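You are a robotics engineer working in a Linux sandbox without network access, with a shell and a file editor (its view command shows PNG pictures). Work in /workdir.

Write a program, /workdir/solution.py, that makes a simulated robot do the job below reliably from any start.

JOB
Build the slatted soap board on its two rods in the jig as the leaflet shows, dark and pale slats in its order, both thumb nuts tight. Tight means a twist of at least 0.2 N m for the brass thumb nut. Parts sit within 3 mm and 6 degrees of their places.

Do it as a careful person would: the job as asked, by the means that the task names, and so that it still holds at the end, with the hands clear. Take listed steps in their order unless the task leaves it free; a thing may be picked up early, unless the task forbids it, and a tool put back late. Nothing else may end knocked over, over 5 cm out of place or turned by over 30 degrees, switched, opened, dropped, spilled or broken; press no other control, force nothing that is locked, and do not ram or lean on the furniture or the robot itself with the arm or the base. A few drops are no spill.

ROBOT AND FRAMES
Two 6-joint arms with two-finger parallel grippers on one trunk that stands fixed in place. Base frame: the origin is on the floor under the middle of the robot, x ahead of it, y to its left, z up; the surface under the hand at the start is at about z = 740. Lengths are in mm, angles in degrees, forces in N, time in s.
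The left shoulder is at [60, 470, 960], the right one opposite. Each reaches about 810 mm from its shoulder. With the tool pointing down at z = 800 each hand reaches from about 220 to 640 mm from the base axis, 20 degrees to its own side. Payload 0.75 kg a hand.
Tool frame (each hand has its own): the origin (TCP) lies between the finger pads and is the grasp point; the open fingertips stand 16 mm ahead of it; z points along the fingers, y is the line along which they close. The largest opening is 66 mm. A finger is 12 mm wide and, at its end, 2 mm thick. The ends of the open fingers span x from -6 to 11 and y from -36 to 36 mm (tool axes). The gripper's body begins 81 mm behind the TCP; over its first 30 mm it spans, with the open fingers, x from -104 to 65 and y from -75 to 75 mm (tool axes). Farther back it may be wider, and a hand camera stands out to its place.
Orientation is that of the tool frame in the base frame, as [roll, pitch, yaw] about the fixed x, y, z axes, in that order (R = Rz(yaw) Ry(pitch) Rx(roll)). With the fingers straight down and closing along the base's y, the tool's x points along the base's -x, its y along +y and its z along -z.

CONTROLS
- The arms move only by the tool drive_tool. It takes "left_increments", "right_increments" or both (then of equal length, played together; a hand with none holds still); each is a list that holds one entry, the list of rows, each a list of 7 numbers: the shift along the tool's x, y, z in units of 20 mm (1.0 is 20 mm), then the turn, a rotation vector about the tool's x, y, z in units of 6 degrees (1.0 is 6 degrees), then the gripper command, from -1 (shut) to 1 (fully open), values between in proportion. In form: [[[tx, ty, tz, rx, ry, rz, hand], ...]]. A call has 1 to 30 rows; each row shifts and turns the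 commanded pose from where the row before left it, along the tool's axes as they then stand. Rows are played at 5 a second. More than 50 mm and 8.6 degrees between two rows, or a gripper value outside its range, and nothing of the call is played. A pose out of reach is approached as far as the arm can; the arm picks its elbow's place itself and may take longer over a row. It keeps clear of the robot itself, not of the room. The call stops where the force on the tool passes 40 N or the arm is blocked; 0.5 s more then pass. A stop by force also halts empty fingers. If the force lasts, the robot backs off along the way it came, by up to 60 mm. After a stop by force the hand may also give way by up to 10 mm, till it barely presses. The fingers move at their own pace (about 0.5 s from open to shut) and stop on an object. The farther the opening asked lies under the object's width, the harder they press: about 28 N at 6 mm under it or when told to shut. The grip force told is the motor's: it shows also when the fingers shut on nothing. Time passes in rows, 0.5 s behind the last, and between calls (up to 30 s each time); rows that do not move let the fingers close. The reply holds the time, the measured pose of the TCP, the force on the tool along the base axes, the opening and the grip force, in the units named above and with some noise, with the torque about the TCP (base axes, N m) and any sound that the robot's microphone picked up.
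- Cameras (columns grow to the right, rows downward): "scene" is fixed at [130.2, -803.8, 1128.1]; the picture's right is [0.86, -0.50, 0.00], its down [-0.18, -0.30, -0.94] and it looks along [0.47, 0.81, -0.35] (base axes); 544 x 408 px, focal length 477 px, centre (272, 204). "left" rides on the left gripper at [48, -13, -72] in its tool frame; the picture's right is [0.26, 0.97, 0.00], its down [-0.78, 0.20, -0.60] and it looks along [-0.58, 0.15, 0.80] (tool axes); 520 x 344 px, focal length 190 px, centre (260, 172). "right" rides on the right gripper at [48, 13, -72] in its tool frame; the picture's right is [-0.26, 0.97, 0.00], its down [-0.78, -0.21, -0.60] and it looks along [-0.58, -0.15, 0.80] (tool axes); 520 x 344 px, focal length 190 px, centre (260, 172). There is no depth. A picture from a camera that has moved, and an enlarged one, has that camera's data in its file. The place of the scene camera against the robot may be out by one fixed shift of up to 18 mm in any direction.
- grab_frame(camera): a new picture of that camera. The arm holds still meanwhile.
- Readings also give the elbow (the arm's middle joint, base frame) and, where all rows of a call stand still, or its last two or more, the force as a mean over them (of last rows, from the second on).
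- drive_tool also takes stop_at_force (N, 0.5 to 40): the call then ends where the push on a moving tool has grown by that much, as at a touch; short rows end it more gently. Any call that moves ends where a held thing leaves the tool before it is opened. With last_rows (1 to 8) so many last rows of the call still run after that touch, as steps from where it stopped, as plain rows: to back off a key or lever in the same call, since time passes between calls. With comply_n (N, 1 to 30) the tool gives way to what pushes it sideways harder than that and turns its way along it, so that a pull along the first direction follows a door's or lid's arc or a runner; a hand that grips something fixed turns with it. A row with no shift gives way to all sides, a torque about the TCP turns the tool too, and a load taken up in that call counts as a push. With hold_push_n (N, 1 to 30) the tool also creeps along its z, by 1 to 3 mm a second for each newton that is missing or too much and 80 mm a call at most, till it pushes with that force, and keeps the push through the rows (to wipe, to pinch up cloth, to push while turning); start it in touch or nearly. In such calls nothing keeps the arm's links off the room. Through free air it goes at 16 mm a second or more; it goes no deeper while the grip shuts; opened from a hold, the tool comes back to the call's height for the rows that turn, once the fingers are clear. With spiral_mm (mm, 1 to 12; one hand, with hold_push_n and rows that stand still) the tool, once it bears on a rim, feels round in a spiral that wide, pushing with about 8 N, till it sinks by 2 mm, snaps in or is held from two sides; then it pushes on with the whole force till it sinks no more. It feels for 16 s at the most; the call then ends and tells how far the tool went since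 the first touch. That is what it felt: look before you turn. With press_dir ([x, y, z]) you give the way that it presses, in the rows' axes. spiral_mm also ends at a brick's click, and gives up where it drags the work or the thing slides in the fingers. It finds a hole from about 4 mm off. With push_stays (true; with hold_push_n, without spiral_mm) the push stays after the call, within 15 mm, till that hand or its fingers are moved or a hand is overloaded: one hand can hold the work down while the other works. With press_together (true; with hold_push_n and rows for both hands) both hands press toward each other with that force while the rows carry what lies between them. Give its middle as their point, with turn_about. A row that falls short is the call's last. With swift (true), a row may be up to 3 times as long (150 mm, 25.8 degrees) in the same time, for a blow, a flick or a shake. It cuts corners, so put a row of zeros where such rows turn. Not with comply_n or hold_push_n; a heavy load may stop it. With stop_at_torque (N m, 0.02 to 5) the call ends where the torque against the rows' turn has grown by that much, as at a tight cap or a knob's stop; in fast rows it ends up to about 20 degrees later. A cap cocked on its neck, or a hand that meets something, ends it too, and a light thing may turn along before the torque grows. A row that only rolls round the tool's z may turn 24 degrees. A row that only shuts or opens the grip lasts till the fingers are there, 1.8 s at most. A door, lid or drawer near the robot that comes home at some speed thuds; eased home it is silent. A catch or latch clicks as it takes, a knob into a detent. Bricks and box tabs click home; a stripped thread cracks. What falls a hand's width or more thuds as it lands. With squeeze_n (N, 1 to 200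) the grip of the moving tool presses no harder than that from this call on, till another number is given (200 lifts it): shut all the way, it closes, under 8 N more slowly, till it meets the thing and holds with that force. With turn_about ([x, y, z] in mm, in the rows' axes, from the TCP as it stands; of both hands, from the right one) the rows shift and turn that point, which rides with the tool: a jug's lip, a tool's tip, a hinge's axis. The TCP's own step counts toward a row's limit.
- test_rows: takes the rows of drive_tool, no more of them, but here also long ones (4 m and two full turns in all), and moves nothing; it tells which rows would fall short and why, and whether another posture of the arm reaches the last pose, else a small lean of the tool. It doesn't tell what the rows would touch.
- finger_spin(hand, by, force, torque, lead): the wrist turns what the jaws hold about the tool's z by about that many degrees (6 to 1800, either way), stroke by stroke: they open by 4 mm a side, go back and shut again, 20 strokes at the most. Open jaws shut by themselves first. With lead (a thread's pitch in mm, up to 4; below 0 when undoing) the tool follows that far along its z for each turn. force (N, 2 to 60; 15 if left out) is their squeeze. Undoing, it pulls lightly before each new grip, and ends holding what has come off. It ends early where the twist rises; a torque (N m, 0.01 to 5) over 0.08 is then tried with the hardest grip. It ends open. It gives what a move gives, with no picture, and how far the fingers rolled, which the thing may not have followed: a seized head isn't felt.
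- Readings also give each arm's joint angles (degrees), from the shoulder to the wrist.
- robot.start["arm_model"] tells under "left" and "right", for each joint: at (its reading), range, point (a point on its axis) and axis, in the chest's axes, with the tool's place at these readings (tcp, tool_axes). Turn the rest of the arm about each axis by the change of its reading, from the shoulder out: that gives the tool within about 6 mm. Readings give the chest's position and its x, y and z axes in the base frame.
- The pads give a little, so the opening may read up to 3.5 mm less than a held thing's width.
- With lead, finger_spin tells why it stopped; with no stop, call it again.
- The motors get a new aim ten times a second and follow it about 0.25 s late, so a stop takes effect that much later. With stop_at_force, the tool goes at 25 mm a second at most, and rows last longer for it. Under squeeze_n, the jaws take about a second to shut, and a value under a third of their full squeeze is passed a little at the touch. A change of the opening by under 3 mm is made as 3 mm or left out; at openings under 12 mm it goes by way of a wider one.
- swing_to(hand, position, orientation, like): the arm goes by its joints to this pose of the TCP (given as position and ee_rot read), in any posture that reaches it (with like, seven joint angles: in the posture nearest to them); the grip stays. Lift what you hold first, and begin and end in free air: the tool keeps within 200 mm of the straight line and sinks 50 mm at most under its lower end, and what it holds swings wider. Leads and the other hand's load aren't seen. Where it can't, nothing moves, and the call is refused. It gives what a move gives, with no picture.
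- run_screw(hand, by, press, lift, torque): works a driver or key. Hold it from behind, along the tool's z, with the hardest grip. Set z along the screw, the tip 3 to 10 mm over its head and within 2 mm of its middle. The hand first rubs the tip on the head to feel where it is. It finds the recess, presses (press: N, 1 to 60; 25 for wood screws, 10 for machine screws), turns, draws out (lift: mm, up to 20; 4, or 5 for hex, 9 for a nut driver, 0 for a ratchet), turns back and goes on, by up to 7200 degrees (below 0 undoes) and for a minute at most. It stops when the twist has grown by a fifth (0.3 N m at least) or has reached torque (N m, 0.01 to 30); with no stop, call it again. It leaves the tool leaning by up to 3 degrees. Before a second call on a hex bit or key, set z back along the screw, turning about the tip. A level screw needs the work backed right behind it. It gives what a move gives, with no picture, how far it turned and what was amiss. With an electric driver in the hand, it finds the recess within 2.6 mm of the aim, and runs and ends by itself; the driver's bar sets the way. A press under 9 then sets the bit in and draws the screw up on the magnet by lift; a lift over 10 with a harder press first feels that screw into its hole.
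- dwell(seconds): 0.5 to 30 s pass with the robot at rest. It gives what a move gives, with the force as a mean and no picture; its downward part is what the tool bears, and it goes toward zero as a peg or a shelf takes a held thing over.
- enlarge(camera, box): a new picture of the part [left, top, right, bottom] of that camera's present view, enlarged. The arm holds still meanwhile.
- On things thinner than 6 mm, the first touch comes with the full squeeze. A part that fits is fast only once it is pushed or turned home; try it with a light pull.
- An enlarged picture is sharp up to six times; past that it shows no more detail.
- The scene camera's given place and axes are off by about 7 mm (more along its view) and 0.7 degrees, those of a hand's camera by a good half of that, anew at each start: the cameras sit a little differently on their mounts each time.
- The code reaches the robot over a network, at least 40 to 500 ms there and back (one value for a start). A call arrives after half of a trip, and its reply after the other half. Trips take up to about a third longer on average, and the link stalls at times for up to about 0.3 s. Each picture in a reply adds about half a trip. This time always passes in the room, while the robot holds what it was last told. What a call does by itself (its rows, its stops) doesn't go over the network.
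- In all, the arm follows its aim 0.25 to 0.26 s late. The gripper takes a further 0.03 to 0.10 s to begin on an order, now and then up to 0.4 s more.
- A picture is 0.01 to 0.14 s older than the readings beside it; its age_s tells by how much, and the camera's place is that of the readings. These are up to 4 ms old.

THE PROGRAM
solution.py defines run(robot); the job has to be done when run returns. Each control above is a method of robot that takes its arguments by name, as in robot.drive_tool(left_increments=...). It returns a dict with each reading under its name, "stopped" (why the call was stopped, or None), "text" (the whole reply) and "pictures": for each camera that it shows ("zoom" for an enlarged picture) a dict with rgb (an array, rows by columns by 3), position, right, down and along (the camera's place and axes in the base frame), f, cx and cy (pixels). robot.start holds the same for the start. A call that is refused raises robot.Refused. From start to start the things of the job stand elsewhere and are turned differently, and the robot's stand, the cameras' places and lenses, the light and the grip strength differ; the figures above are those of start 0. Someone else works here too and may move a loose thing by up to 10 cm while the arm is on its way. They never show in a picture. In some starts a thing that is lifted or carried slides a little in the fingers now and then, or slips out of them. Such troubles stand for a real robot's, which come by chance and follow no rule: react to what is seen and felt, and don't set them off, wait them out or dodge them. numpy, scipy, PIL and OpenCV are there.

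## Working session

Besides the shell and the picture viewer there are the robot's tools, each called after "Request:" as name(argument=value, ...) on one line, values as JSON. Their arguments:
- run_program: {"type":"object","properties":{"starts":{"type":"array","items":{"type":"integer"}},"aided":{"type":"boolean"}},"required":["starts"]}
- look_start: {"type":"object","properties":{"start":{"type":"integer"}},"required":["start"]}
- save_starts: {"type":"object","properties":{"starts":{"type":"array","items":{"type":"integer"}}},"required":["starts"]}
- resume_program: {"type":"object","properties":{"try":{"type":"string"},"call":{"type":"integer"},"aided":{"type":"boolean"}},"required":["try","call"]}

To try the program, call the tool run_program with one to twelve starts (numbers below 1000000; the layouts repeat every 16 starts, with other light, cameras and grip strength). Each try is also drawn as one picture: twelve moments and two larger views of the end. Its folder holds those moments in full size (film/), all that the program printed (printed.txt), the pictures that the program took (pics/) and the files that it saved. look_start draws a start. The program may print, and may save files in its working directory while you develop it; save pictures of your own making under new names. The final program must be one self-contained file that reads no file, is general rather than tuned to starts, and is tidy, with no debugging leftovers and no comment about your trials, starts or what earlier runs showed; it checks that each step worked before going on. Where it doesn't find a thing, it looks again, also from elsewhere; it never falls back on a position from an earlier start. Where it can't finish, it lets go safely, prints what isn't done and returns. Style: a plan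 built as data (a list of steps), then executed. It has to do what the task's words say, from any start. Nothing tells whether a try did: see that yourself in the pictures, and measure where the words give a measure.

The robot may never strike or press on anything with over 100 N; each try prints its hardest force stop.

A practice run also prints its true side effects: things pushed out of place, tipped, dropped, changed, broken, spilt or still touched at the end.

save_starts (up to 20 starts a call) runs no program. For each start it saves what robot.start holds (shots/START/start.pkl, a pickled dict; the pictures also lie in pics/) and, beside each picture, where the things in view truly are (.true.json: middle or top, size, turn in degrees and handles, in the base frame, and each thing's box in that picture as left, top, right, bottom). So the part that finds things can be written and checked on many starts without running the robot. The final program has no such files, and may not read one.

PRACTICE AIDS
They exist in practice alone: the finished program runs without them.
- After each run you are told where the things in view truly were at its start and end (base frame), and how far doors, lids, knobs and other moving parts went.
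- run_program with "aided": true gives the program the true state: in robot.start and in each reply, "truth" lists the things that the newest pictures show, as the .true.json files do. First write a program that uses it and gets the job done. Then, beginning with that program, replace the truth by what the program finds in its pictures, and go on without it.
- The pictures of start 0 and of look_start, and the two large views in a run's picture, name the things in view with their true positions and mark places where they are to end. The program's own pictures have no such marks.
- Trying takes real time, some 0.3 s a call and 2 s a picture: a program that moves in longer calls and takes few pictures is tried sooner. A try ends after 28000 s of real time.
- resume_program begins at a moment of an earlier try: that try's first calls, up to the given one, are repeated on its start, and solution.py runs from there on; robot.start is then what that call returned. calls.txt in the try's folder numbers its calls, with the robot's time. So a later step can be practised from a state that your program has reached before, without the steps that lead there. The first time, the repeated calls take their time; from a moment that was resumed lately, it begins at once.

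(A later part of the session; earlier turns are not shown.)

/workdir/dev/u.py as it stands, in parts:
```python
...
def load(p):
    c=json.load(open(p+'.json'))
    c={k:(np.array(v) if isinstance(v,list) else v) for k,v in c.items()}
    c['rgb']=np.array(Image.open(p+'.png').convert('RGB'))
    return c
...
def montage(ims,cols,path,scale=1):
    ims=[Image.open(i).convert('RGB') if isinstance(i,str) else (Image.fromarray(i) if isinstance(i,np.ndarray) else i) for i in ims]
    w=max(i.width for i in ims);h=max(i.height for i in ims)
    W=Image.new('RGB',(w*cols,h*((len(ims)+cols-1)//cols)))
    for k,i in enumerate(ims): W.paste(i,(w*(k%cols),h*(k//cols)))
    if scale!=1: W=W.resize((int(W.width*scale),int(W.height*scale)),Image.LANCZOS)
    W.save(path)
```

```bash
cd /workdir; cat src/20_vision.py; cat dev/mk.py; cat dev/u.py
```

```text
# ---------------------------------------------------------------------------------------------
# Pictures and edges

ANY, TEAL, NOT_TEAL, WOOD, NOT_WOOD, LIGHT, BLACK, NOT_BLACK, BRASS = range(9)


def colour_classes(rgb):
    """For each colour, whether it belongs to each of the classes above (last axis)."""
    rgb = rgb + 6.0
    red, blue = np.log(rgb[..., 0] / rgb[..., 1]), np.log(rgb[..., 2] / rgb[..., 1])
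    level = rgb.mean(-1)
    teal = (red < -0.14) & (red - 0.5 * blue < -0.13) & (level > 32)
    wood = (red - blue > 0.30) & (red > -0.04)
    black = (level < 115) & (np.abs(red) < 0.17) & (np.abs(red - blue) < 0.26)
    light = ~teal & (level > 95)
    brass = (blue < -0.5) & (red - blue > 0.6) & (red < 0.45)
    return np.stack([level > 0, teal, ~teal, wood, ~wood, light, black, ~black, brass], -1)


class Picture:
    """One picture; `camera` is the best known pose of its camera in the jig's frame."""

    def __init__(self, data, hand=None):
        self.hand = hand
        self.rgb = cv2.GaussianBlur(np.asarray(data["rgb"], np.float32), (0, 0), 0.6)
        self.f, self.centre = float(data["f"]), np.array([data["cx"], data["cy"]], float)
        u, _, v = np.linalg.svd(np.column_stack([data["right"], data["down"], data["along"]]))
        self.told = pose(data["position"], u @ v)
        self.camera = self.told
        self.hidden = np.zeros(self.rgb.shape[:2], np.uint8)
        self.size = np.array(self.rgb.shape[1::-1])

    def local(self, points):
        return (np.asarray(points, float) - self.camera[:3, 3]) @ self.camera[:3, :3]

    def project(self, points):
        local = self.local(points)
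        return self.centre + self.f * local[..., :2] / np.maximum(local[..., 2:], 1.0)

    def on_level(self, pixels, height):
        """Where the rays of the pixels meet a level plane."""
        flat = (np.asarray(pixels, float) - self.centre) / self.f
        rays = np.concatenate([flat, np.ones_like(flat[..., :1])], -1) @ self.camera[:3, :3].T
        reach = (height - self.camera[2, 3]) / np.minimum(rays[..., 2:], -1e-3)
        return self.camera[:3, 3] + rays * reach

    def sample(self, pixels, image=None):
        grid = np.clip(pixels - 0.5, -5, 5000).astype(np.float32)
        image = self.rgb if image is None else image
        return cv2.remap(image, grid[..., 0], grid[..., 1], cv2.INTER_LINEAR,
                         borderMode=cv2.BORDER_REPLICATE)

    def shows(self, pixels, border=3):
        """Whether pixels lie in the picture and not behind the hand or its load."""
        inside = np.all((pixels > border) & (pixels < self.size - border), -1)
        index = np.clip(pixels, 0, self.size - 1).astype(int)
        return inside & (self.hidden[index[..., 1], index[..., 0]] == 0)

    def outline(self, points, margin=0):
        """Mask of the convex outline of the points."""
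        mask = np.zeros_like(self.hidden)
        points = points[self.local(points)[:, 2] > 3]
        if len(points) > 2:
            hull = cv2.convexHull(np.clip(self.project(points) - 0.5, -2e4, 2e4)
                                  .round().astype(np.int32))
            cv2.fillConvexPoly(mask, hull, 1)
            if margin:
                cv2.polylines(mask, [hull], True, 1, 2 * int(margin) + 1)
        return mask


def edge_line(a, b, outward, inner, outer, step=5.0):
    """Samples of a straight edge.  A row holds point, tangent, outward way and two classes."""
    a, b = np.asarray(a, float), np.asarray(b, float)
    count = max(2, int(np.linalg.norm(b - a) / step))
    rows = np.empty((count, 11))
    rows[:, :3] = a + (b - a) * ((np.arange(count) + 0.5) / count)[:, None]
    rows[:, 3:6], rows[:, 6:9], rows[:, 9:] = unit(b - a), outward, (inner, outer)
    return rows


def edge_ring(centre, radius, inner, outer, count=40):
    """Samples of a circle about the z axis."""
    angle = np.arange(count) * 2 * np.pi / count
    radial = np.column_stack([np.cos(angle), np.sin(angle), 0 * angle])
    return np.column_stack([centre + radius * radial, np.cross(Z, radial), radial,
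                            np.tile((inner, outer), (count, 1))])


def edges_in(frame, edges):
    out = edges.copy()
    out[:, :3] = carry(frame, edges[:, :3])
    out[:, 3:6], out[:, 6:9] = edges[:, 3:6] @ frame[:3, :3].T, edges[:, 6:9] @ frame[:3, :3].T
    return out


def box_outline(low, high, eye, inner, outer, sides=range(4), inset=2.0, step=5.0, near=True):
    """The level edges of an upright box that bound it as seen from the eye."""
    rows = []
    for side in sides:
        axis, other, top = side // 2, 1 - side // 2, side % 2
        outward = np.eye(3)[axis] * (1 if top else -1)
        a, b = np.zeros(3), np.zeros(3)
        a[axis] = b[axis] = (high if top else low)[axis]
        a[other], b[other] = low[other] + inset, high[other] - inset
        facing = (eye - a) @ outward > 0
        a[2] = b[2] = low[2] if facing and near else high[2]
        if not facing:
            rows.append(edge_line(a, b, outward, inner, outer, step))
        elif near:
            rows.append(edge_line(a, b, outward, inner, outer, step))
        else:
            rows.append(edge_line(a, b, outward, inner, ANY, step))
    return np.vstack(rows)


def find_edges(picture, edges, reach):
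    """Searches across each edge sample, `reach` pixels each way, for the step in colour.

    Returns the rows that were found, their pixels, their normals and how many were in view.
    """
    points = edges[:, :3]
    pixels = picture.project(points)
    tangent = unit(picture.project(points + 0.1 * edges[:, 3:6]) - pixels)
    normal = tangent[:, ::-1] * [-1, 1]
    normal *= np.sign(np.sum((picture.project(points + 0.1 * edges[:, 6:9]) - pixels) * normal,
                             1))[:, None]
    rows = np.flatnonzero(picture.shows(pixels) & (picture.local(points)[:, 2] > 15))
    if not len(rows):
        return rows, pixels[rows], normal[rows], 0
    reach = np.broadcast_to(reach, len(edges))[rows, None]
    steps = np.arange(-int(2 * reach.max()) - 6, int(2 * reach.max()) + 7) / 2
    lines = pixels[rows, None] + normal[rows, None] * steps[:, None]
    colours = sum(picture.sample(lines + side * tangent[rows, None]) for side in (-1, 0, 1)) / 3
    slope = np.pad(np.linalg.norm(colours[:, 2:] - colours[:, :-2], axis=-1), ((0, 0), (1, 1)))
    classes, each = colour_classes(colours), np.arange(len(rows))
    inner, outer = (classes[each, :, edges[rows, k].astype(int)] for k in (9, 10))
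    peak = np.zeros(slope.shape, bool)
    peak[:, 5:-5] = (inner[:, :-10] & outer[:, 10:] & (slope[:, 5:-5] >= slope[:, 4:-6])
                     & (slope[:, 5:-5] >= slope[:, 6:-4]) & (slope[:, 5:-5] > 7))
    score = (peak & (np.abs(steps) <= reach)) * np.sqrt(slope) * np.exp(-(steps / reach) ** 2)
    best = np.clip(score.argmax(1), 1, len(steps) - 2)
    before, at, after = (slope[each, best + k] for k in (-1, 0, 1))
    offset = steps[best] + 0.25 * (before - after) / np.minimum(before - 2 * at + after, -1e-6)
    found = pixels[rows] + normal[rows] * offset[:, None]
    good = (score.max(1) > 0) & picture.shows(found)
    return rows[good], found[good], normal[rows[good]], len(rows)


def pixel_gradient(picture, points, normal):
    """Change of a point's place along a normal in the picture for each mm that it moves."""
    local = picture.local(points)
    depth = np.maximum(local[:, 2:], 1.0)
    gradient = np.hstack([normal / depth, -np.sum(normal * local[:, :2], 1, keepdims=True)
                          / depth ** 2])
    return picture.f * gradient @ picture.camera[:3, :3].T


def twist_gradient(gradient, points, pivot):
    """The same for a shift of all points and their turn about a pivot."""
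    return np.hstack([gradient, np.radians(np.cross(points - pivot, gradient))])


def robust_weight(error, scale, noise):
    return 1 / (1 + (error / scale) ** 2) ** 2 / max(noise, scale) ** 2
import glob,sys
def build(extra=()):
    return ''.join(open(f).read() for f in sorted(glob.glob('/workdir/src/[0-9]*.py')))+''.join(open(f).read() for f in extra)
if __name__=='__main__':
    open('/workdir/dev/S.py','w').write(build())
    open('/workdir/solution.py','w').write(build(sys.argv[1:]))
import json, numpy as np
from PIL import Image
def load(p):
    c=json.load(open(p+'.json'))
    c={k:(np.array(v) if isinstance(v,list) else v) for k,v in c.items()}
    c['rgb']=np.array(Image.open(p+'.png').convert('RGB'))
    return c
def ray(c,u,v):
    d=c['along']+c['right']*(u-c['cx'])/c['f']+c['down']*(v-c['cy'])/c['f']
    return d/np.linalg.norm(d)
def onz(c,u,v,z):
    d=ray(c,u,v); return c['position']+d*(z-c['position'][2])/d[2]
def proj(c,P):
    d=np.asarray(P,float)-c['position']
    return np.stack([c['cx']+c['f']*(d@c['right'])/(d@c['along']),c['cy']+c['f']*(d@c['down'])/(d@c['along'])],-1)
def montage(ims,cols,path,scale=1):
    ims=[Image.open(i).convert('RGB') if isinstance(i,str) else (Image.fromarray(i) if isinstance(i,np.ndarray) else i) for i in ims]
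    w=max(i.width for i in ims);h=max(i.height for i in ims)
    W=Image.new('RGB',(w*cols,h*((len(ims)+cols-1)//cols)))
    for k,i in enumerate(ims): W.paste(i,(w*(k%cols),h*(k//cols)))
    if scale!=1: W=W.resize((int(W.width*scale),int(W.height*scale)),Image.LANCZOS)
    W.save(path)
```

View /workdir/start0/pics/000_scene.png

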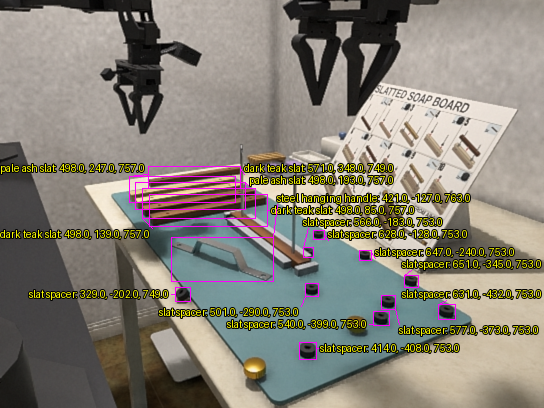

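```bash
cd /workdir/dev; cat ef2.py; echo ------; cat kf.py; echo ------; cat fing.py
```

```text
from ef import *
import pickle
def edges(s,m,cp):
    x0,x1,y0,y1,tx,jx,jy,rw,rl,rh,sw,so,si=m; E=[]
    def box(xa,xb,ya,yb,zt,zb,kind,sides,r,n):
        for sd,a,b,o in (('x',(xa,ya+r),(xa,yb-r),(-1,0)),('X',(xb,ya+r),(xb,yb-r),(1,0)),('y',(xa+r,ya),(xb-r,ya),(0,-1)),('Y',(xa+r,yb),(xb-r,yb),(0,1))):
            if sd not in sides: continue
            facing=(cp[:2]-a)@o>0
            z=zb if facing else zt
            L=np.linalg.norm(np.subtract(a,b)); k=kind
            if facing and kind[0]=='grey': z=zt; k=('grey','any')
            E.append(seg((*a,z),(*b,z),(*o,0),k,L/(n[sd in 'yY']+.5)))
    box(x0,x1,y0,y1,748,740,('teal','table'),'xXyY',16,(80,30))
    box(jx-rw,jx+rw,jy-rl,jy+rl,748+rh,748,('grey','teal'),'xX',3,(30,8))
    box(jx-sw,jx+sw,jy-so,jy+so,748+rh,748,('grey','teal'),'yY',3,(10,10))
    box(jx-12,jx+12,jy-130,jy+130,766,766,('wood','notwood'),'xX',3,(30,10))
    E.append(seg((tx,y0-100,740),(tx,y1+50,740),(-1,0,0),('table','any'),(y1-y0+150)/60.5))
    return E
def fit(s,cs,m0,sm=5.):
    X=np.zeros((len(cs),6)); m=np.array(m0,float); M=len(m)
    for it,reach in enumerate((16,12,9,6,4,3,2.5,2.5)):
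        obs=[]
        for c,x in zip(cs,X):
            R,p=pose(c,x); E=edges(s,m,c['position']); n0=len(E); E+=slatedges(s,c['position'])
            o=[search(c,R,p,P,T,O,*k,reach) for P,T,O,k in E]
            if it<2:
                for j in range(4,len(o)): o[j][0][:]=False if j<n0 else o[j][0]
            P=np.concatenate([e[0] for e in E]); dP=np.zeros((M,)+P.shape)
            for j in range(M):
                Q=np.concatenate([e[0] for e in edges(s,m+np.eye(M)[j]*1e-3,c['position'])]); dP[j,:len(Q)]=(Q-P[:len(Q)])/1e-3
            g,uv,n=[np.concatenate(z) for z in zip(*o)]; obs.append((P[g],dP[:,g],uv[g],n[g]))
        dm=np.zeros(M)
        for k in range(6):
            H=np.zeros((M+6*len(cs),)*2); b=np.zeros(len(H)); rs=[]
            for i,(c,(P,dP,uv,n)) in enumerate(zip(cs,obs)):
                R,p=pose(c,X[i]); Q=P+np.einsum('j,jnk->nk',dm,dP); d=(Q-p)@R
                r=((pj(c,R,p,Q)-uv)*n).sum(1); rs.append(r)
                gq=np.c_[n[:,0]/d[:,2],n[:,1]/d[:,2],-(n*d[:,:2]).sum(1)/d[:,2]**2]*c['f']@R.T
                J=np.c_[np.einsum('nk,jnk->nj',gq,dP),-gq,np.cross(gq,Q-p)*np.pi/180]
                sc=max(.35,reach/(4+k)); w=1/(1+(r/sc)**2)**2/max(sc,.5)**2
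                ix=np.r_[np.arange(M),M+6*i+np.arange(6)]; pr=np.r_[np.zeros(M),1/np.array([10,10,10,4,4,4.])**2]
                H[np.ix_(ix,ix)]+=J.T@(J*w[:,None])+np.diag(pr); b[ix]-=J.T@(w*r)+pr*np.r_[np.zeros(M),X[i]]
            sg=sm if it>2 else .1
            H[:M,:M]+=np.eye(M)/sg**2; b[:M]-=(m+dm-m0)/sg**2
            d=np.linalg.solve(H,b); dm+=d[:M]; X+=d[M:].reshape(-1,6)
        m=m+dm
    return m,X,obs,H,rs
if __name__=='__main__':
    out={}
    for s,(dx,dy) in ((0,(0,0)),(6,(50,50)),(8,(50,0)),(11,(-50,100))):
        fs=[f[:-4] for f in sorted(glob.glob(f'../runs/005_start{s}/pics/*.png')) if 'scene' not in f]
        cs=[load(f) for f in fs]
        sh=np.array([dx,dx,dy,dy,dx,dx,dy,0,0,0,0,0,0])
        m0=np.array([338,658,-460,320,288,528,-100,28.5,110,14,20,142.5,130.5])+sh
        m,X,obs,H,rs=fit(s,cs,m0); print(s,m-sh)
        sd=np.sqrt(np.diag(np.linalg.inv(H)))[len(m):].reshape(-1,6)
        for f,c,x,o,d,r in zip(fs,cs,X,obs,sd,rs): print(f[-9:],np.r_[x[:3]@camR(c),x[3:]@camR(c)],len(r),np.median(abs(r)).round(2),d[:3].max().round(1),d[3:].max().round(2))
        out[s]=(fs,m,X,H)
    pickle.dump(out,open('fit5.pkl','wb'))
------
from ef2 import *
from lib0 import *
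def chain(h,q):
    q=np.radians(q); B_=Rz(q[0]); U=B_@Ry(q[1]+A1); F=B_@Ry(q[1]+q[2]); e=SH[h]+L1*U[:,2]; w=e+L2*F[:,2]
    G=F@Rz(q[3]); R=G@Ry(q[4])@Rz(q[5]); p=w+L3*R[:,2]
    return np.array([SH[h],SH[h],e,w,w,w]),np.array([[0,0,1],B_[:,1],B_[:,1],F[:,2],G[:,1],R[:,2]]),p,R
def grav(h,q):
    O,A,p,R=chain(h,q)
    ms=[(0.8,O[1]+(O[2]-O[1])*.68,1),(0.75,O[2]+(O[3]-O[2])*.6,2),(0.75,O[3]+R[:,2]*100-R[:,0]*10,5)]
    return np.array([sum(np.cross(c-O[j],[0,0,-9.81e-3*m])@A[j] for m,c,k in ms if j<=k) for j in range(6)])
def getq(r,h):
    q=qread(r,h); p=np.array(r[h+'_position'])+[0,0,-.3]; R=rpy(r[h+'_ee_rot'])
    O,A,p0,R0=chain(h,q); J=np.r_[np.cross(A,p0-O).T*np.pi/180/.08,A.T/.035,np.eye(6)/.035]
    e=np.r_[(p-p0)/.08,Rot.from_matrix(R@R0.T).as_rotvec(degrees=True)/.035,np.zeros(6)]
    return q+np.linalg.lstsq(J,e,rcond=None)[0]
def views(run,s,sh):
    fs=[f[:-4] for f in sorted(glob.glob(f'../runs/{run}_start{s}/pics/*.png')) if 'scene' not in f and 'zoom' not in f]
    cs=[load(f) for f in fs]; dx,dy=sh
    m0=np.array([338,658,-460,320,298,528,-100,28,110,14.5,20,142.2,130.5])+[dx,dx,dy,dy,dx,dx,dy,0,0,0,0,0,0]
    m,X,obs,H,rs=fit(s,cs,m0,.1)
    log=pickle.load(open(f'../runs/{run}_start{s}/log.pkl','rb')); st=pickle.load(open(f'../shots/{s}/start.pkl','rb'))
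    rd=[st,st]; last=st
    for n,k,r,pics in log:
        if 'left_position' in r: last=r
        if n=='grab_frame' and k['camera']!='scene': rd.append(last)
    out=[]
    for i,(f,c,x,r) in enumerate(zip(fs,cs,X,rd)):
        h='left' if 'left' in f else 'right'; ix=len(m)+6*i+np.arange(6)
        out.append(dict(h=h,q=getq(r,h),c={k:v for k,v in c.items() if k not in('rgb','sm')},x=x,H=H[np.ix_(ix,ix)],f=f))
    return out
CAM={'left':np.array([48,-13,-72.]),'right':np.array([48,13,-72.])}
def pred(v,dq,mount):
    h=v['h']; p0,R0=fk(h,v['q']); p1,R1=fk(h,v['q']+dq)
    cp=R0.T@(v['c']['position']-p0)
    dp=p1+R1@(cp+mount[:3])-v['c']['position']; dR=R1@Rot.from_rotvec(mount[3:],degrees=True).as_matrix()@R0.T
    return np.r_[dp,Rot.from_matrix(dR).as_rotvec(degrees=True)]
if __name__=='__main__':
    D={s:views('005',s,sh) for s,sh in ((0,(0,0)),(6,(50,50)),(8,(50,0)),(11,(-50,100)))}
    pickle.dump(D,open('D5.pkl','wb'))
    for s,V in D.items():
      for h in ('right','left'):
        W=[v for v in V if v['h']==h and abs(v['x'][:3]).max()<18]
        print(s,h,len(W))
        for v in W:
            p0,R0=fk(h,v['q']); print('   ',v['q'].round(),(R0.T@(v['c']['position']-p0)).round(1),np.r_[v['x'][:3]@R0,v['x'][3:]@R0])
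        def res(z): return np.concatenate([np.linalg.cholesky(v['H']).T@(pred(v,z[:6]+z[12:]*grav(h,v['q']),z[6:12])-v['x']) for v in W]+[z/np.r_[[1,1,1,3,3,3],[3]*3,[1]*3,[.01,.1,.2,.5,.5,.01]]])
        r=least_squares(res,np.zeros(18),loss='soft_l1'); print('  ',r.x,'rms',np.sqrt((r.fun**2).mean()))
------
from S import *
import pickle,u
from scipy.spatial import ConvexHull
np.set_printoptions(precision=2,suppress=True,linewidth=170)
NOM={}
for h in SHOULDER:
    T=[]
    for s in range(16):
        d=pickle.load(open(f'../shots/{s}/start.pkl','rb'))
        T.append(inverse(forward(h,read_joints(h,d)))@Picture(d['pictures'][h]).told)
    T=np.array(T); NOM[h]=T.mean(0); print(h,T.mean(0)[:3].round(4).tolist(),T.std(0)[:3,3])
def verts(g,opening,side):
    xa,xb,zt,t,xa2,xb2,yi,yo,y0=g
    V=np.array([[xa,0,zt],[xb,0,zt],[xa,t,zt],[xb,t,zt],[xa2,yi,-20],[xb2,yi,-20],[xa2,yo,-20],[xb2,yo,-20]],float)
    V[:,1]=side*(V[:,1]+opening/2+y0); return V
def sil(pic,g,op,hull=None):
    E=[];H=[]
    for k,side in enumerate((-1,1)):
        V=verts(g,op,side); idx=ConvexHull(pic.project(V)).vertices if hull is None else hull[k]; H.append(idx)
        for a,b in zip(idx,np.roll(idx,-1)):
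            if a>3 and b>3: continue
            if a<4 and b<4 and a%2==b%2: continue
            e=edge_line(V[a],V[b],0*X,BLACK,ANY,np.linalg.norm(V[a]-V[b])/(10.5 if max(a,b)<4 else 24.5))[1:-1]
            n=np.cross(V[b]-V[a],V[a]-pic.camera[:3,3]); n*=np.sign(n@(V[a]-V.mean(0))); e[:,6:9]=unit(n); E.append(e)
    return np.vstack(E),H
data=[]
for s in range(16):
    d=pickle.load(open(f'../shots/{s}/start.pkl','rb'))
    for h in SHOULDER: data.append([(s,h),[(Picture(d['pictures'][h]),66.)]])
import glob
D={k:v for k,v in data}
for s in (0,6,8,11):
    for f in sorted(glob.glob(f'../runs/005_start{s}/pics/*.png'))[3:]:
        if 'scene' not in f: D[(s,'left' if 'left' in f else 'right')].append((Picture(u.load(f[:-4])),66.))
log=pickle.load(open('../runs/006_start9/log.pkl','rb')); ops=[r['right_opening'] for n,k,r,_ in log if n=='drive_tool']; print(ops)
fs=sorted(glob.glob('../runs/006_start9/pics/*.png'))[6:]
for i,f in enumerate(fs[:6]): D[(9,'right')].append((Picture(u.load(f[:-4])),ops[i//2]))
g=np.array([10,-1,16,1.5,18,-17.5,2.4,15.5,0.]); g0=g.copy(); M={k:np.zeros(6) for k in D}; keys=list(D); G=len(g)
for it,reach in enumerate((18,14,10,8,6,4,3,3,2.5,2.5,2.5)):
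    obs=[]
    for i,k in enumerate(keys):
        for pic,op in D[k]:
            pic.camera=nudged(NOM[k[1]],M[k]); E,H=sil(pic,g,op); z=pic.f/190
            rows,px,n,_=find_edges(pic,E,reach*z)
            dP=np.array([(sil(pic,g+np.eye(G)[j]*1e-3,op,H)[0][:,:3]-E[:,:3])/1e-3 for j in range(G)])
            obs.append((i,k,pic,E[rows,:3],dP[:,rows],px,n,z))
    dg=np.zeros(G)
    for kk in range(4):
        A=np.zeros((G+6*len(keys),)*2);b=np.zeros(len(A));rs={}
        for i,k,pic,P,dP,px,n,z in obs:
            pic.camera=nudged(NOM[k[1]],M[k]); Q=P+np.einsum('j,jnk->nk',dg,dP); r=((pic.project(Q)-px)*n).sum(1); gr=pixel_gradient(pic,Q,n)
            J=np.c_[np.einsum('nk,jnk->nj',gr,dP),-twist_gradient(gr,Q,pic.camera[:3,3])]; w=robust_weight(r,max(.4,reach/(3+kk))*z**.5,.5)
            ix=np.r_[np.arange(G),G+6*i+np.arange(6)]; A[np.ix_(ix,ix)]+=J.T@(J*w[:,None]); b[ix]-=J.T@(w*r); rs.setdefault(k,[]).append(r)
        pr=np.r_[np.ones(G)/(3 if it>2 else .05)**2,np.tile(1/np.array([3,3,3,.3,.3,.3])**2,len(keys))]; pr[2]=pr[8]=1e4
        d=np.linalg.solve(A+np.diag(pr),b-pr*np.r_[g+dg-g0,np.concatenate([M[k] for k in keys])]); dg+=d[:G]
        for i,k in enumerate(keys): M[k]+=d[G+6*i:][:6]
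    g=g+dg
print(g); A_=np.array(list(M.values())); print(A_.mean(0),A_.std(0),abs(A_).max(0))
print([(len(np.concatenate(v)),round(float(np.median(abs(np.concatenate(v)))),2)) for k,v in rs.items()])
for k in ((0,'right'),(0,'left'),(6,'right'),(6,'left'),(8,'right'),(8,'left'),(11,'right'),(11,'left')): print(k,M[k])
ims=[]
for pic,op in D[(9,'right')][2::2]:
    im=np.clip(pic.rgb*1.3,0,255).astype(np.uint8)
    for p in pic.project(sil(pic,g,op)[0][:,:3]): cv2.circle(im,(int(p[0]),int(p[1])),1,(255,0,255),-1)
    ims.append(im)
u.montage(ims,3,'/tmp/a.png')
```

```bash
cd /workdir/dev; cat lib0.py; echo -----; cat ov.py; echo ----; cat ef.py | head -80; ls ../runs/005_start0 ../runs/005_start0/pics | head -60; cat ../shots/0/pics/000_scene.true.json | head -60
```

```text
import numpy as np, time, pickle
from scipy.spatial.transform import Rotation as Rot
np.set_printoptions(precision=2,suppress=True,linewidth=150)
def rpy(a): return Rot.from_euler('xyz',a,degrees=True).as_matrix()
def torpy(R): return Rot.from_matrix(R).as_euler('xyz',degrees=True)
def toolR(yaw,tilt):
    return Rot.from_euler('z',yaw,degrees=True).as_matrix()@Rot.from_euler('y',-tilt,degrees=True).as_matrix()@np.diag([-1.,1,-1])
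class B:
    def __init__(s,robot):
        s.r=robot; s.last=robot.start; s.g={'left':1,'right':1}; s.log=[]
        s.cmd={h:s.pose(h) for h in s.g}
    def pose(s,h): return np.array(s.last[h+'_position']),rpy(s.last[h+'_ee_rot'])
    def call(s,name,**k):
        t=time.time(); r=getattr(s.r,name)(**k); s.dt=time.time()-t
        if 'left_position' in r: s.last=r
        s.log.append((name,k,{a:b for a,b in r.items() if a!='pictures'},list(r.get('pictures',{}))))
        return r
    def rows(s,p0,R0,p1,R1,g,v=30,w=8):
        rv=Rot.from_matrix(R0.T@R1).as_rotvec()
        n=int(max(1,np.ceil(np.linalg.norm(p1-p0)/v),np.ceil(np.degrees(np.linalg.norm(rv))/w)))
        out=[];R=R0
        for i in range(n):
            out.append([*(R.T@(p1-p0)/n/20),*(np.degrees(rv)/n/6),g]); R=R@Rot.from_rotvec(rv/n).as_matrix()
        return [[float(x) for x in r] for r in out]
    def go(s,h,p,R=None,v=30,w=8,hold=0,**k):
        p0,R0=s.cmd[h]; p=np.array(p,float); R=R0 if R is None else R
        rows=s.rows(p0,R0,p,R,s.g[h],v,w)+[[0,0,0,0,0,0,s.g[h]]]*hold
        for i in range(0,len(rows),30): r=s.call('drive_tool',**{h+'_increments':[rows[i:i+30]]},**k)
        s.cmd[h]=(p,R); return r
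    def show(s,h,tag=''):
        p,R=s.pose(h);pc,Rc=s.cmd[h]
        print(tag,'t%.1f'%s.last['time_s'],'dt%.1f'%s.dt,'cmd',pc,'err',p-pc,np.degrees(Rot.from_matrix(R@Rc.T).as_rotvec()),'F',s.last[h+'_contact_force'],s.last.get('stopped'))
    def save(s): pickle.dump(s.log,open('log.pkl','wb'))
L1,A1,L2,L3=305.85,np.radians(11.227),300.,200.
SH={'left':np.array([60.,470,960]),'right':np.array([60.,-470,960])}
SG={'left':np.array([-1,1,1,-1,1,-1]),'right':np.ones(6)}
def Rz(a): c,s=np.cos(a),np.sin(a); return np.array([[c,-s,0],[s,c,0],[0,0,1]])
def Ry(a): c,s=np.cos(a),np.sin(a); return np.array([[c,0,s],[0,1,0],[-s,0,c]])
def fk(h,q):
    q=np.radians(q); B_=Rz(q[0])
    F=B_@Ry(q[1]+q[2]); w=SH[h]+L1*(B_@Ry(q[1]+A1))[:,2]+L2*F[:,2]
    R=F@Rz(q[3])@Ry(q[4])@Rz(q[5]); return w+L3*R[:,2],R
def ik(h,p,R,near=None):
    w=p-L3*R[:,2]-SH[h]; r=np.hypot(w[0],w[1]); d=np.linalg.norm(w)
    if d>L1+L2: return None
    e=np.arccos((d*d-L1*L1-L2*L2)/(2*L1*L2))
    u=np.arctan2(r,w[2])-np.arctan2(L2*np.sin(e),L1+L2*np.cos(e))
    q=[np.arctan2(w[1],w[0]),u-A1,e+A1]
    M=(Rz(q[0])@Ry(q[1]+q[2])).T@R
    a,b_,c=np.arctan2(M[1,2],M[0,2]),np.arccos(np.clip(M[2,2],-1,1)),np.arctan2(M[2,1],-M[2,0])
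    if abs(a)>np.pi/2: a,b_,c=a-np.pi*np.sign(a),-b_,c-np.pi*np.sign(c)
    return np.degrees(q+[a,b_,c])
def qread(r,h): return np.array(r[h+'_joint angles'])[[0,1,3,4,5,6]]*SG[h]
def toolU(az,tilt): return Rz(np.radians(az))@Ry(np.radians(180-tilt))@Rz(np.pi)
def jrows(h,q0,q1,g,v=45,w=8):
    n=1
    while True:
        P=[fk(h,q0+(q1-q0)*t) for t in np.linspace(0,1,n+1)]
        rows=[[*(a[1].T@(b[0]-a[0])/20),*(Rot.from_matrix(a[1].T@b[1]).as_rotvec(degrees=True)/6),g] for a,b in zip(P,P[1:])]
        A=np.array(rows)
        if np.linalg.norm(A[:,:3],axis=1).max()*20<v and np.linalg.norm(A[:,3:6],axis=1).max()*6<w: return A.tolist()
        n+=1
-----
from u import *
import cv2,glob,sys
from scipy.spatial.transform import Rotation as Rot
def truth(s):
    T={}
    for c in ('scene','left','right'):
        for t in json.load(open(f'/workdir/shots/{s%16}/pics/000_{c}.true.json'))['things']: T[(t['name'],tuple(t['centre']))]=t
    return list(T.values())
def curves(s):
    out=[];a=np.linspace(0,2*np.pi,25); C=np.c_[np.cos(a),np.sin(a),0*a]
    for t in truth(s):
        if t['tilt']: continue
        c=np.array(t['centre']);R=Rot.from_euler('z',t['yaw'],degrees=True).as_matrix()
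        if 'spacer' in t['name']: out.append(c+C*9+[0,0,5])
        elif 'slat' in t['name']:
            out.append(c+np.array([[-130,-12,9],[130,-12,9],[130,12,9],[-130,12,9],[-130,-12,9]])@R.T)
            for e in (-96,96): out.append(c+(C*4+[e,0,9])@R.T)
    return out
def draw(c,cur,k=1,col=(255,0,255)):
    im=cv2.resize(c['rgb'],None,fx=k,fy=k,interpolation=cv2.INTER_CUBIC)
    for P in cur:
        if ((P-c['position'])@c['along']).min()<5: continue
        cv2.polylines(im,[np.round(((proj(c,P))*k-0.5)*16).astype(np.int32)],False,col,1,cv2.LINE_AA,4)
    return im
if __name__=='__main__':
    ims=[]
    for s in (0,6,8):
        fs=[f[:-4] for f in sorted(glob.glob(f'../runs/005_start{s}/pics/*.png'))[3:] if 'scene' not in f]
        ims+=[draw(load(fs[i]),curves(s)) for i in (0,2,7)]
    montage(ims,3,'/tmp/a.png')
----
from ov import *
from scipy.optimize import least_squares
np.set_printoptions(precision=2,suppress=True,linewidth=170)
def camR(c):
    U,_,V=np.linalg.svd(np.c_[c['right'],c['down'],c['along']]); return U@V
def pj(c,R,p,P):
    d=(P-p)@R; return np.c_[c['cx']+c['f']*d[:,0]/d[:,2],c['cy']+c['f']*d[:,1]/d[:,2]]
def seg(a,b,out,kind,step=6):
    a,b=np.array(a,float),np.array(b,float); n=max(2,int(np.linalg.norm(b-a)/step)); t=(np.arange(n)+.5)/n
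    return a+(b-a)*t[:,None],np.tile((b-a)/np.linalg.norm(b-a),(n,1)),np.tile(np.array(out,float),(n,1)),kind
def cls(px):
    px=px+6; a=np.log(px[...,0]/px[...,1]); b=np.log(px[...,2]/px[...,1]); L=px.mean(-1)
    return {'teal':(a<-0.12)&(L>35),'wood':(a-b>0.33)&(a>-0.05),'grey':(abs(a)<0.13)&(abs(b)<0.16)&(L>100),'table':(a>-0.06)&(L>100),'any':L>0,'floor':(L<135),'notwood':(a-b<0.3)&(L>45)}
def search(c,R,p,P,T,O,kin,kout,reach):
    uv=pj(c,R,p,P); t=pj(c,R,p,P+T*.1)-uv; t/=np.linalg.norm(t,axis=1)[:,None]; n=np.c_[-t[:,1],t[:,0]]
    n*=np.sign(((pj(c,R,p,P+O*.1)-uv)*n).sum(1))[:,None]
    s=np.arange(-reach-3,reach+3.01,.5); g=(uv[:,None]+n[:,None]*s[None,:,None]-.5).astype(np.float32)
    if 'sm' not in c: c['sm']=cv2.GaussianBlur(c['rgb'].astype(np.float32),(0,0),.6)
    pr=cv2.remap(c['sm'],g[...,0],g[...,1],cv2.INTER_LINEAR)
    G=np.linalg.norm(pr[:,2:]-pr[:,:-2],axis=-1); G=np.pad(G,((0,0),(1,1)))
    K=cls(pr); ok=np.zeros_like(G,bool); ok[:,5:-5]=K[kin][:,:-10]&K[kout][:,10:]&(G[:,5:-5]>=G[:,4:-6])&(G[:,5:-5]>=G[:,6:-4])&(G[:,5:-5]>10)
    sc=np.where(ok,np.sqrt(G)*np.exp(-.5*(s/reach)**2),0); i=sc.argmax(1); r=np.arange(len(P)); i=np.clip(i,1,len(s)-2)
    a,b,d=G[r,i-1],G[r,i],G[r,i+1]; off=s[i]+.25*(a-d)/np.minimum(a-2*b+d,-1e-6)
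    H,W=c['rgb'].shape[:2]; m=uv+n*off[:,None]
    good=(sc.max(1)>0)&(m[:,0]>4)&(m[:,0]<W-4)&(m[:,1]>4)&(m[:,1]<H-4)&(((P-p)@R[:,2])>20)
    return good,m,n
def model(s,m,cp):
    # m: mat x0,x1,y0,y1, table x, jig x,y, rail half w, half len, height, stop half w, stop out
    x0,x1,y0,y1,tx,jx,jy,rw,rl,rh,sw,so=m; E=[]
    def box(xa,xb,ya,yb,zt,zb,kind,sides='xXyY',r=2,step=6):
        for sd,a,b,o in (('x',(xa,ya+r),(xa,yb-r),(-1,0)),('X',(xb,ya+r),(xb,yb-r),(1,0)),('y',(xa+r,ya),(xb-r,ya),(0,-1)),('Y',(xa+r,yb),(xb-r,yb),(0,1))):
            if sd not in sides: continue
            facing=(cp[:2]-a)@o>0
            if facing and kind[0]=='skip': continue
            z=zb if facing else zt
            P,T,O,k=seg((*a,z),(*b,z),(*o,0),kind if not facing or kind[0]!='grey' else ('any','teal'),step); E.append((P,T,O,k))
    box(x0,x1,y0,y1,748,740,('teal','table'),r=16,step=10)
    box(jx-rw,jx+rw,jy-rl,jy+rl,748+rh,748,('grey','teal'),'xX')
    box(jx-sw,jx+sw,jy-so,jy+so,748+rh,748,('grey','teal'),'yY',step=3)
    return E
def slatedges(s,cp):
    E=[]
    for t in truth(s):
        if 'spacer' in t['name'] or 'slat' not in t['name'] or t['yaw']!=0: continue
        x,y,z=t['centre']
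        for a,b,o in (((-130,-10),(-130,10),(-1,0)),((130,-10),(130,10),(1,0)),((-128,-12),(128,-12),(0,-1)),((-128,12),(128,12),(0,1))):
            a=np.add(a,(x,y));b=np.add(b,(x,y))
            if (cp[:2]-a)@o>0: continue
            E.append(seg((*a,z+9),(*b,z+9),(*o,0),('wood','teal'),6 if o[1] else 3))
    return E
def pose(c,x): R=camR(c); return Rot.from_rotvec(x[3:],degrees=True).as_matrix()@R,c['position']+x[:3]
def fitall(s,cs,m0,free=True):
    X=np.zeros((len(cs),6)); m=np.array(m0,float)
    for it,reach in enumerate((14,10,6,4,3,2.5)):
        obs=[]
        for c,x in zip(cs,X):
            R,p=pose(c,x); o=[search(c,R,p,P,T,O,*k,reach) for P,T,O,k in model(s,m,c['position'])+slatedges(s,c['position'])]
            obs.append([np.concatenate(z) for z in zip(*o)])
        def res(v):
            out=[]
            mm=v[:len(m)]
            for i,(c,(g,uv,n)) in enumerate(zip(cs,obs)):
                x=v[len(m)+6*i:][:6]; R,p=pose(c,x)
                P=np.concatenate([e[0] if len(e[0])==len(e0[0]) else e0[0]+e[0].mean(0)-e0[0].mean(0) for e,e0 in zip(model(s,mm,c['position'])+c['se'],c['E0'])])
                out.append(((pj(c,R,p,P[g])-uv[g])*n[g]).sum(1)); out.append(x/[20,20,20,8,8,8])
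            out.append((mm-m0)/(5 if it>0 else 1))
            return np.concatenate(out)
        for c in cs: c['se']=slatedges(s,c['position']); c['E0']=model(s,m,c['position'])+c['se']
        r=least_squares(res,np.r_[m,X.ravel()],loss='cauchy',f_scale=reach/6,max_nfev=8)
        m=r.x[:len(m)];X=r.x[len(m):].reshape(-1,6)
    return m,X,obs,r
if __name__=='__main__':
    import pickle
    ims=[];out={}
    for s,(dx,dy) in ((0,(0,0)),(6,(50,50)),(8,(50,0)),(11,(-50,100))):
        fs=[f[:-4] for f in sorted(glob.glob(f'../runs/005_start{s}/pics/*.png')) if 'scene' not in f]
        cs=[load(f) for f in fs]
        m0=np.array([338+dx,658+dx,-460+dy,320+dy,288+dx,529+dx,-95+dy,28.5,110,14,20,142.5])
        m,X,obs,r=fitall(s,cs,m0); print(s,m-m0+[338,658,-460,320,288,529,-95,28.5,110,14,20,142.5],np.median(abs(r.fun)))
        sd=np.sqrt(np.diag(np.linalg.inv(r.jac.T@r.jac)))[len(m):].reshape(-1,6)*.3
../runs/005_start0:
calls.txt
film
film.png
log.pkl
pics
printed.txt
solution.py

../runs/005_start0/pics:
000_left.json
000_left.png
000_right.json
000_right.png
000_scene.json
000_scene.png
002_right.json
002_right.png
004_right.json
004_right.png
007_right.json
007_right.png
009_right.json
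009_right.png
011_right.json
011_right.png
013_right.json
013_right.png
014_scene.json
014_scene.png
016_left.json
016_left.png
018_left.json
018_left.png
021_left.json
021_left.png
{"time_s": 0.0, "things": [{"name": "slat spacer", "centre": [566.0, -183.0, 753.0], "size": [18.0, 18.0, 10.0], "yaw": -103.0, "tilt": 0, "foot_top_z": [748.0, 758.0], "box": [303, 247, 313, 257]}, {"name": "slat spacer", "centre": [631.0, -432.0, 753.0], "size": [18.0, 18.0, 10.0], "yaw": -103.0, "tilt": 0, "foot_top_z": [748.0, 758.0], "box": [438, 304, 455, 319]}, {"name": "pale ash slat", "centre": [498.0, 193.0, 757.0], "size": [260.0, 24.0, 18.0], "yaw": 0.0, "tilt": 0, "foot_top_z": [748.0, 766.0], "box": [135, 182, 245, 209]}, {"name": "slat spacer", "centre": [414.0, -408.0, 753.0], "size": [18.0, 18.0, 10.0], "yaw": 113.0, "tilt": 0, "foot_top_z": [748.0, 758.0], "box": [299, 342, 316, 359]}, {"name": "slat spacer", "centre": [647.0, -240.0, 753.0], "size": [18.0, 18.0, 10.0], "yaw": -4.0, "tilt": 0, "foot_top_z": [748.0, 758.0], "box": [359, 250, 371, 260]}, {"name": "dark teak slat", "centre": [498.0, 85.0, 757.0], "size": [260.0, 24.0, 18.0], "yaw": 0.0, "tilt": 0, "foot_top_z": [748.0, 766.0], "box": [149, 194, 267, 226]}, {"name": "slat spacer", "centre": [329.0, -202.0, 749.0], "size": [18.0, 18.0, 10.0], "yaw": 120.0, "tilt": 28, "foot_top_z": [739.0, 759.0], "box": [175, 287, 190, 301]}, {"name": "slat spacer", "centre": [651.0, -345.0, 753.0], "size": [18.0, 18.0, 10.0], "yaw": 11.0, "tilt": 0, "foot_top_z": [748.0, 758.0], "box": [404, 275, 418, 287]}, {"name": "dark teak slat", "centre": [571.0, 348.0, 749.0], "size": [260.0, 24.0, 18.0], "yaw": 1.0, "tilt": 0, "foot_top_z": [740.0, 758.0], "box": [148, 166, 240, 188]}, {"name": "slat spacer", "centre": [501.0, -290.0, 753.0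], "size": [18.0, 18.0, 10.0], "yaw": -94.0, "tilt": 0, "foot_top_z": [748.0, 758.0], "box": [305, 283, 318, 296]}, {"name": "slat spacer", "centre": [540.0, -399.0, 753.0], "size": [18.0, 18.0, 10.0], "yaw": -97.0, "tilt": 0, "foot_top_z": [748.0, 758.0], "box": [373, 311, 389, 325]}, {"name": "pale ash slat", "centre": [498.0, 247.0, 757.0], "size": [260.0, 24.0, 18.0], "yaw": 0.0, "tilt": 0, "foot_top_z": [748.0, 766.0], "box": [129, 176, 235, 202]}, {"name": "slat spacer", "centre": [577.0, -373.0, 753.0], "size": [18.0, 18.0, 10.0], "yaw": 122.0, "tilt": 0, "foot_top_z": [748.0, 758.0], "box": [381, 295, 395, 309]}, {"name": "slat spacer", "centre": [628.0, -128.0, 753.0], "size": [18.0, 18.0, 10.0], "yaw": -8.0, "tilt": 0, "foot_top_z": [748.0, 758.0], "box": [313, 230, 324, 239]}, {"name": "dark teak slat", "centre": [498.0, 139.0, 757.0], "size": [260.0, 24.0, 18.0], "yaw": 0.0, "tilt": 0, "foot_top_z": [748.0, 766.0], "box": [142, 188, 255, 218]}, {"name": "steel hanging handle", "centre": [421.0, -127.0, 763.0], "size": [214.0, 18.0, 31.0], "yaw": 114.0, "tilt": 0, "foot_top_z": [748.0, 779.0], "box": [171, 237, 273, 281]}]}
```

```bash
cd /workdir/dev; python3 -c "
import u,glob
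fs=sorted(glob.glob('../runs/005_start8/pics/*.png'))
fs=[f for f in fs if 'scene' not in f]
u.montage(fs[:9],3,'/tmp/a.png')
"; ls ../runs/006_start9/pics ../runs/006_start6/pics | grep png
```

```text
000_left.png
000_right.png
000_scene.png
004_left.png
007_left.png
009_left.png
012_scene.png
013_left.png
016_scene.png
017_left.png
019_scene.png
020_left.png
023_scene.png
024_left.png
000_left.png
000_right.png
000_scene.png
003_zoom.png
007_zoom.png
011_zoom.png
014_right.png
015_zoom.png
018_right.png
019_zoom.png
021_right.png
022_zoom.png
025_right.png
026_zoom.png
```

View /tmp/a.png

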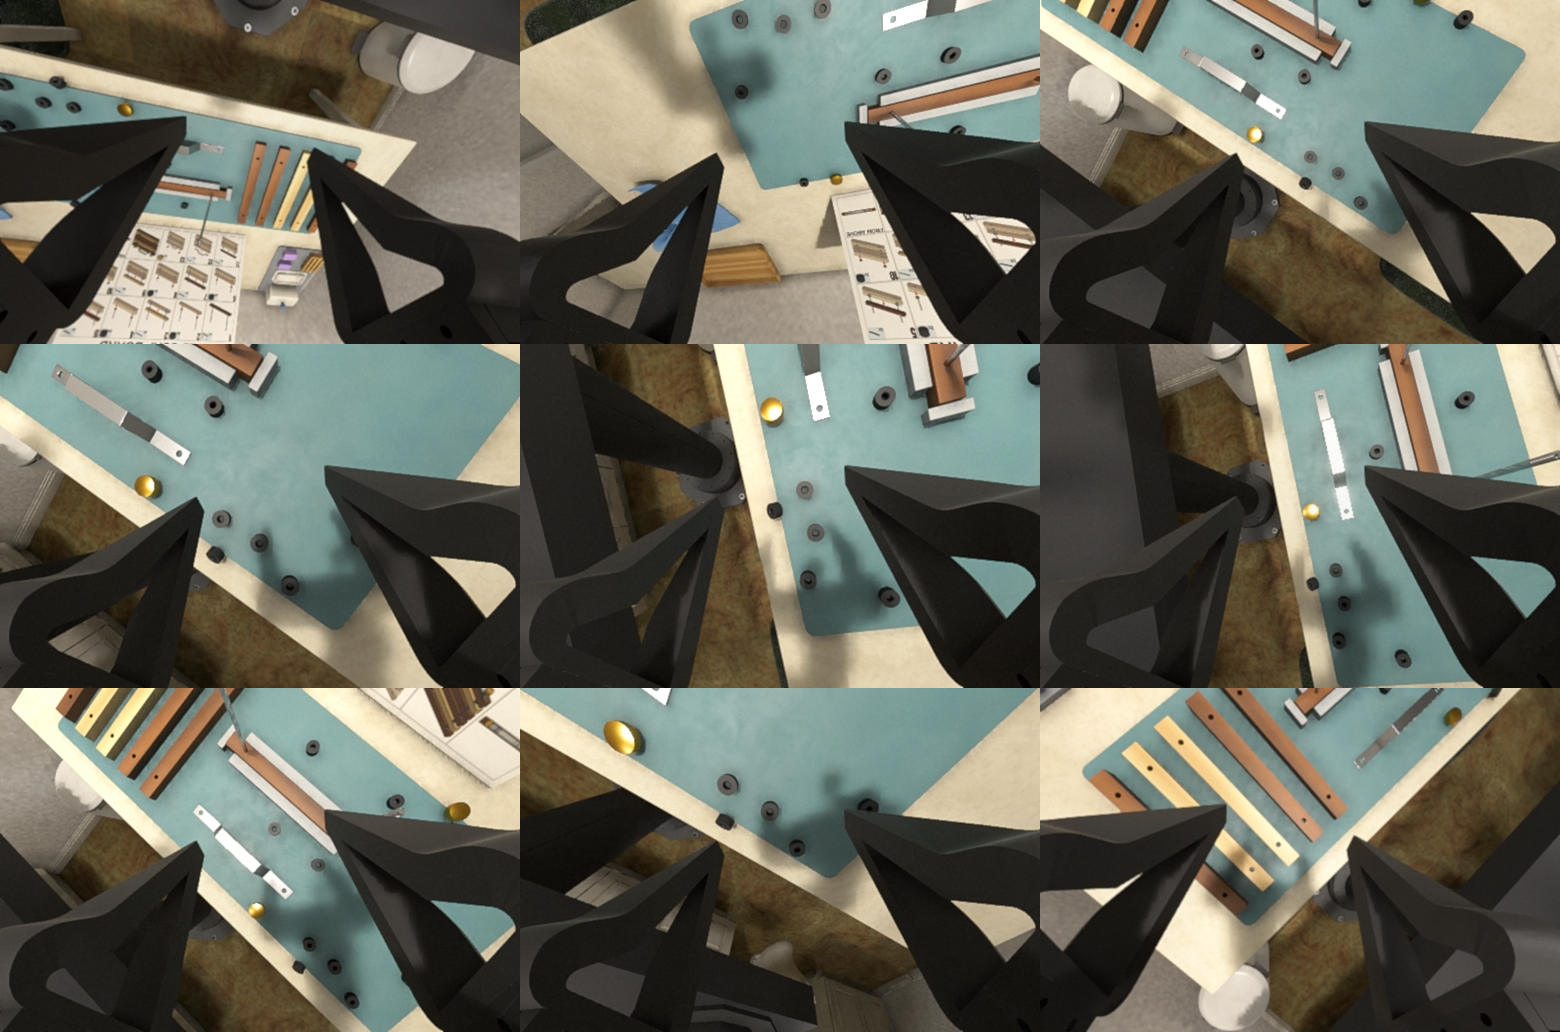

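```bash
cd /workdir/dev; python3 -c "
import pickle
log=pickle.load(open('../runs/005_start0/log.pkl','rb'))
for n,k,r,p in log[:3]: print(n,k if n!='drive_tool' else '',{a:b for a,b in r.items()},p); print()
import json; print(json.load(open('../runs/005_start0/pics/002_right.json')))
import u,glob
u.montage(['../runs/006_start9/pics/003_zoom.png','../runs/006_start9/pics/007_zoom.png','../runs/006_start9/pics/011_zoom.png']+sorted(glob.glob('../runs/006_start6/pics/0[01]*left.png'))[2:5],3,'/tmp/a.png')
"
```

```text
swing_to {'hand': 'right', 'position': [419.99999999999994, -300.0, 980.0], 'orientation': [180.0, -36.00000000000001, 45.0], 'like': [17.420229420435906, -8.07419656498834, 0.0, 122.40130731856263, 27.509143731866256, 36.09856373640806, 134.27143823926218]} {'stopped': None, 'text': 'time_s: 2.4\nleft_position: [348.9, 41.9, 966.4]\nleft_ee_rot: [179.1, -0.7, 179.8]\nleft_contact_force: [-3.6, 5.3, -1.9]\nleft_wrist_torque: [-0.04, -0.02, -0.03]\nleft_opening: 65.9\nleft_gripper_force: 0.1\nleft_joint angles: [56.0, 34.9, 0.0, 56.1, 0.1, 90.1, 55.7]\nleft_elbow: [182.8, 287.1, 1172.0]\nright_position: [419.1, -300.2, 971.4]\nright_ee_rot: [-179.3, -34.6, 44.8]\nright_contact_force: [10.2, 3.3, 0.4]\nright_wrist_torque: [-0.06, 0.15, 0.12]\nright_opening: 65.9\nright_gripper_force: 0.1\nright_joint angles: [17.4, -6.9, 0.0, 122.5, 27.4, 36.4, 134.2]\nright_elbow: [81.9, -463.0, 1265.0]\nchest position: [0.1, 0.0, 960.0]\nchest axes: [[1.0, 0.0, 0.0], [0.0, 1.0, 0.0], [0.0, 0.0, 1.0]]', 'time_s': 2.4, 'left_position': [348.9, 41.9, 966.4], 'left_ee_rot': [179.1, -0.7, 179.8], 'left_contact_force': [-3.6, 5.3, -1.9], 'left_wrist_torque': [-0.04, -0.02, -0.03], 'left_opening': 65.9, 'left_gripper_force': 0.1, 'left_joint angles': [56.0, 34.9, 0.0, 56.1, 0.1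, 90.1, 55.7], 'left_elbow': [182.8, 287.1, 1172.0], 'right_position': [419.1, -300.2, 971.4], 'right_ee_rot': [-179.3, -34.6, 44.8], 'right_contact_force': [10.2, 3.3, 0.4], 'right_wrist_torque': [-0.06, 0.15, 0.12], 'right_opening': 65.9, 'right_gripper_force': 0.1, 'right_joint angles': [17.4, -6.9, 0.0, 122.5, 27.4, 36.4, 134.2], 'right_elbow': [81.9, -463.0, 1265.0], 'chest position': [0.1, 0.0, 960.0], 'chest axes': [[1.0, 0.0, 0.0], [0.0, 1.0, 0.0], [0.0, 0.0, 1.0]]} []

grab_frame {'camera': 'right'} {'stopped': None, 'text': 'taken', 'taken': ''} ['right']

swing_to {'hand': 'right', 'position': [469.9999999999999, -330.0, 879.9999999999998], 'orientation': [180.0, -36.00000000000001, 45.000000000000014], 'like': [9.870375716984908, 10.064180666042514, 0.0, 122.5640209893413, 51.43328633600034, 25.631514849824722, 101.83937485134365]} {'stopped': None, 'text': 'time_s: 4.0\nleft_position: [348.9, 41.8, 966.5]\nleft_ee_rot: [179.1, -0.7, 179.8]\nleft_contact_force: [-3.8, 5.9, -1.4]\nleft_wrist_torque: [-0.03, -0.04, -0.01]\nleft_opening: 65.9\nleft_gripper_force: 0.1\nleft_joint angles: [56.0, 35.0, 0.0, 56.1, 0.1, 90.1, 55.7]\nleft_elbow: [183.9, 287.0, 1172.2]\nright_position: [468.4, -329.9, 878.1]\nright_ee_rot: [-179.6, -35.8, 45.1]\nright_contact_force: [1.9, -0.8, 4.3]\nright_wrist_torque: [0.07, 0.14, 0.22]\nright_opening: 65.9\nright_gripper_force: 0.0\nright_joint angles: [9.8, 10.3, 0.0, 122.7, 51.9, 25.9, 101.1]\nright_elbow: [169.9, -451.0, 1245.0]\nchest position: [0.1, 0.0, 960.0]\nchest axes: [[1.0, 0.0, 0.0], [0.0, 1.0, 0.0], [0.0, 0.0, 1.0]]', 'time_s': 4.0, 'left_position': [348.9, 41.8, 966.5], 'left_ee_rot': [179.1, -0.7, 179.8], 'left_contact_force': [-3.8, 5.9, -1.4], 'left_wrist_torque': [-0.03, -0.04, -0.01], 'left_opening': 65.9, 'left_gripper_force':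 0.1, 'left_joint angles': [56.0, 35.0, 0.0, 56.1, 0.1, 90.1, 55.7], 'left_elbow': [183.9, 287.0, 1172.2], 'right_position': [468.4, -329.9, 878.1], 'right_ee_rot': [-179.6, -35.8, 45.1], 'right_contact_force': [1.9, -0.8, 4.3], 'right_wrist_torque': [0.07, 0.14, 0.22], 'right_opening': 65.9, 'right_gripper_force': 0.0, 'right_joint angles': [9.8, 10.3, 0.0, 122.7, 51.9, 25.9, 101.1], 'right_elbow': [169.9, -451.0, 1245.0], 'chest position': [0.1, 0.0, 960.0], 'chest axes': [[1.0, 0.0, 0.0], [0.0, 1.0, 0.0], [0.0, 0.0, 1.0]]} []

{'position': [428.1, -310.8, 1058.5], 'right': [0.5363, -0.829, -0.1586], 'down': [-0.8341, -0.5493, 0.0505], 'along': [-0.129, 0.1052, -0.986], 'f': 190.2, 'cx': 260.0, 'cy': 172.0, 'age_s': 0.032}
```

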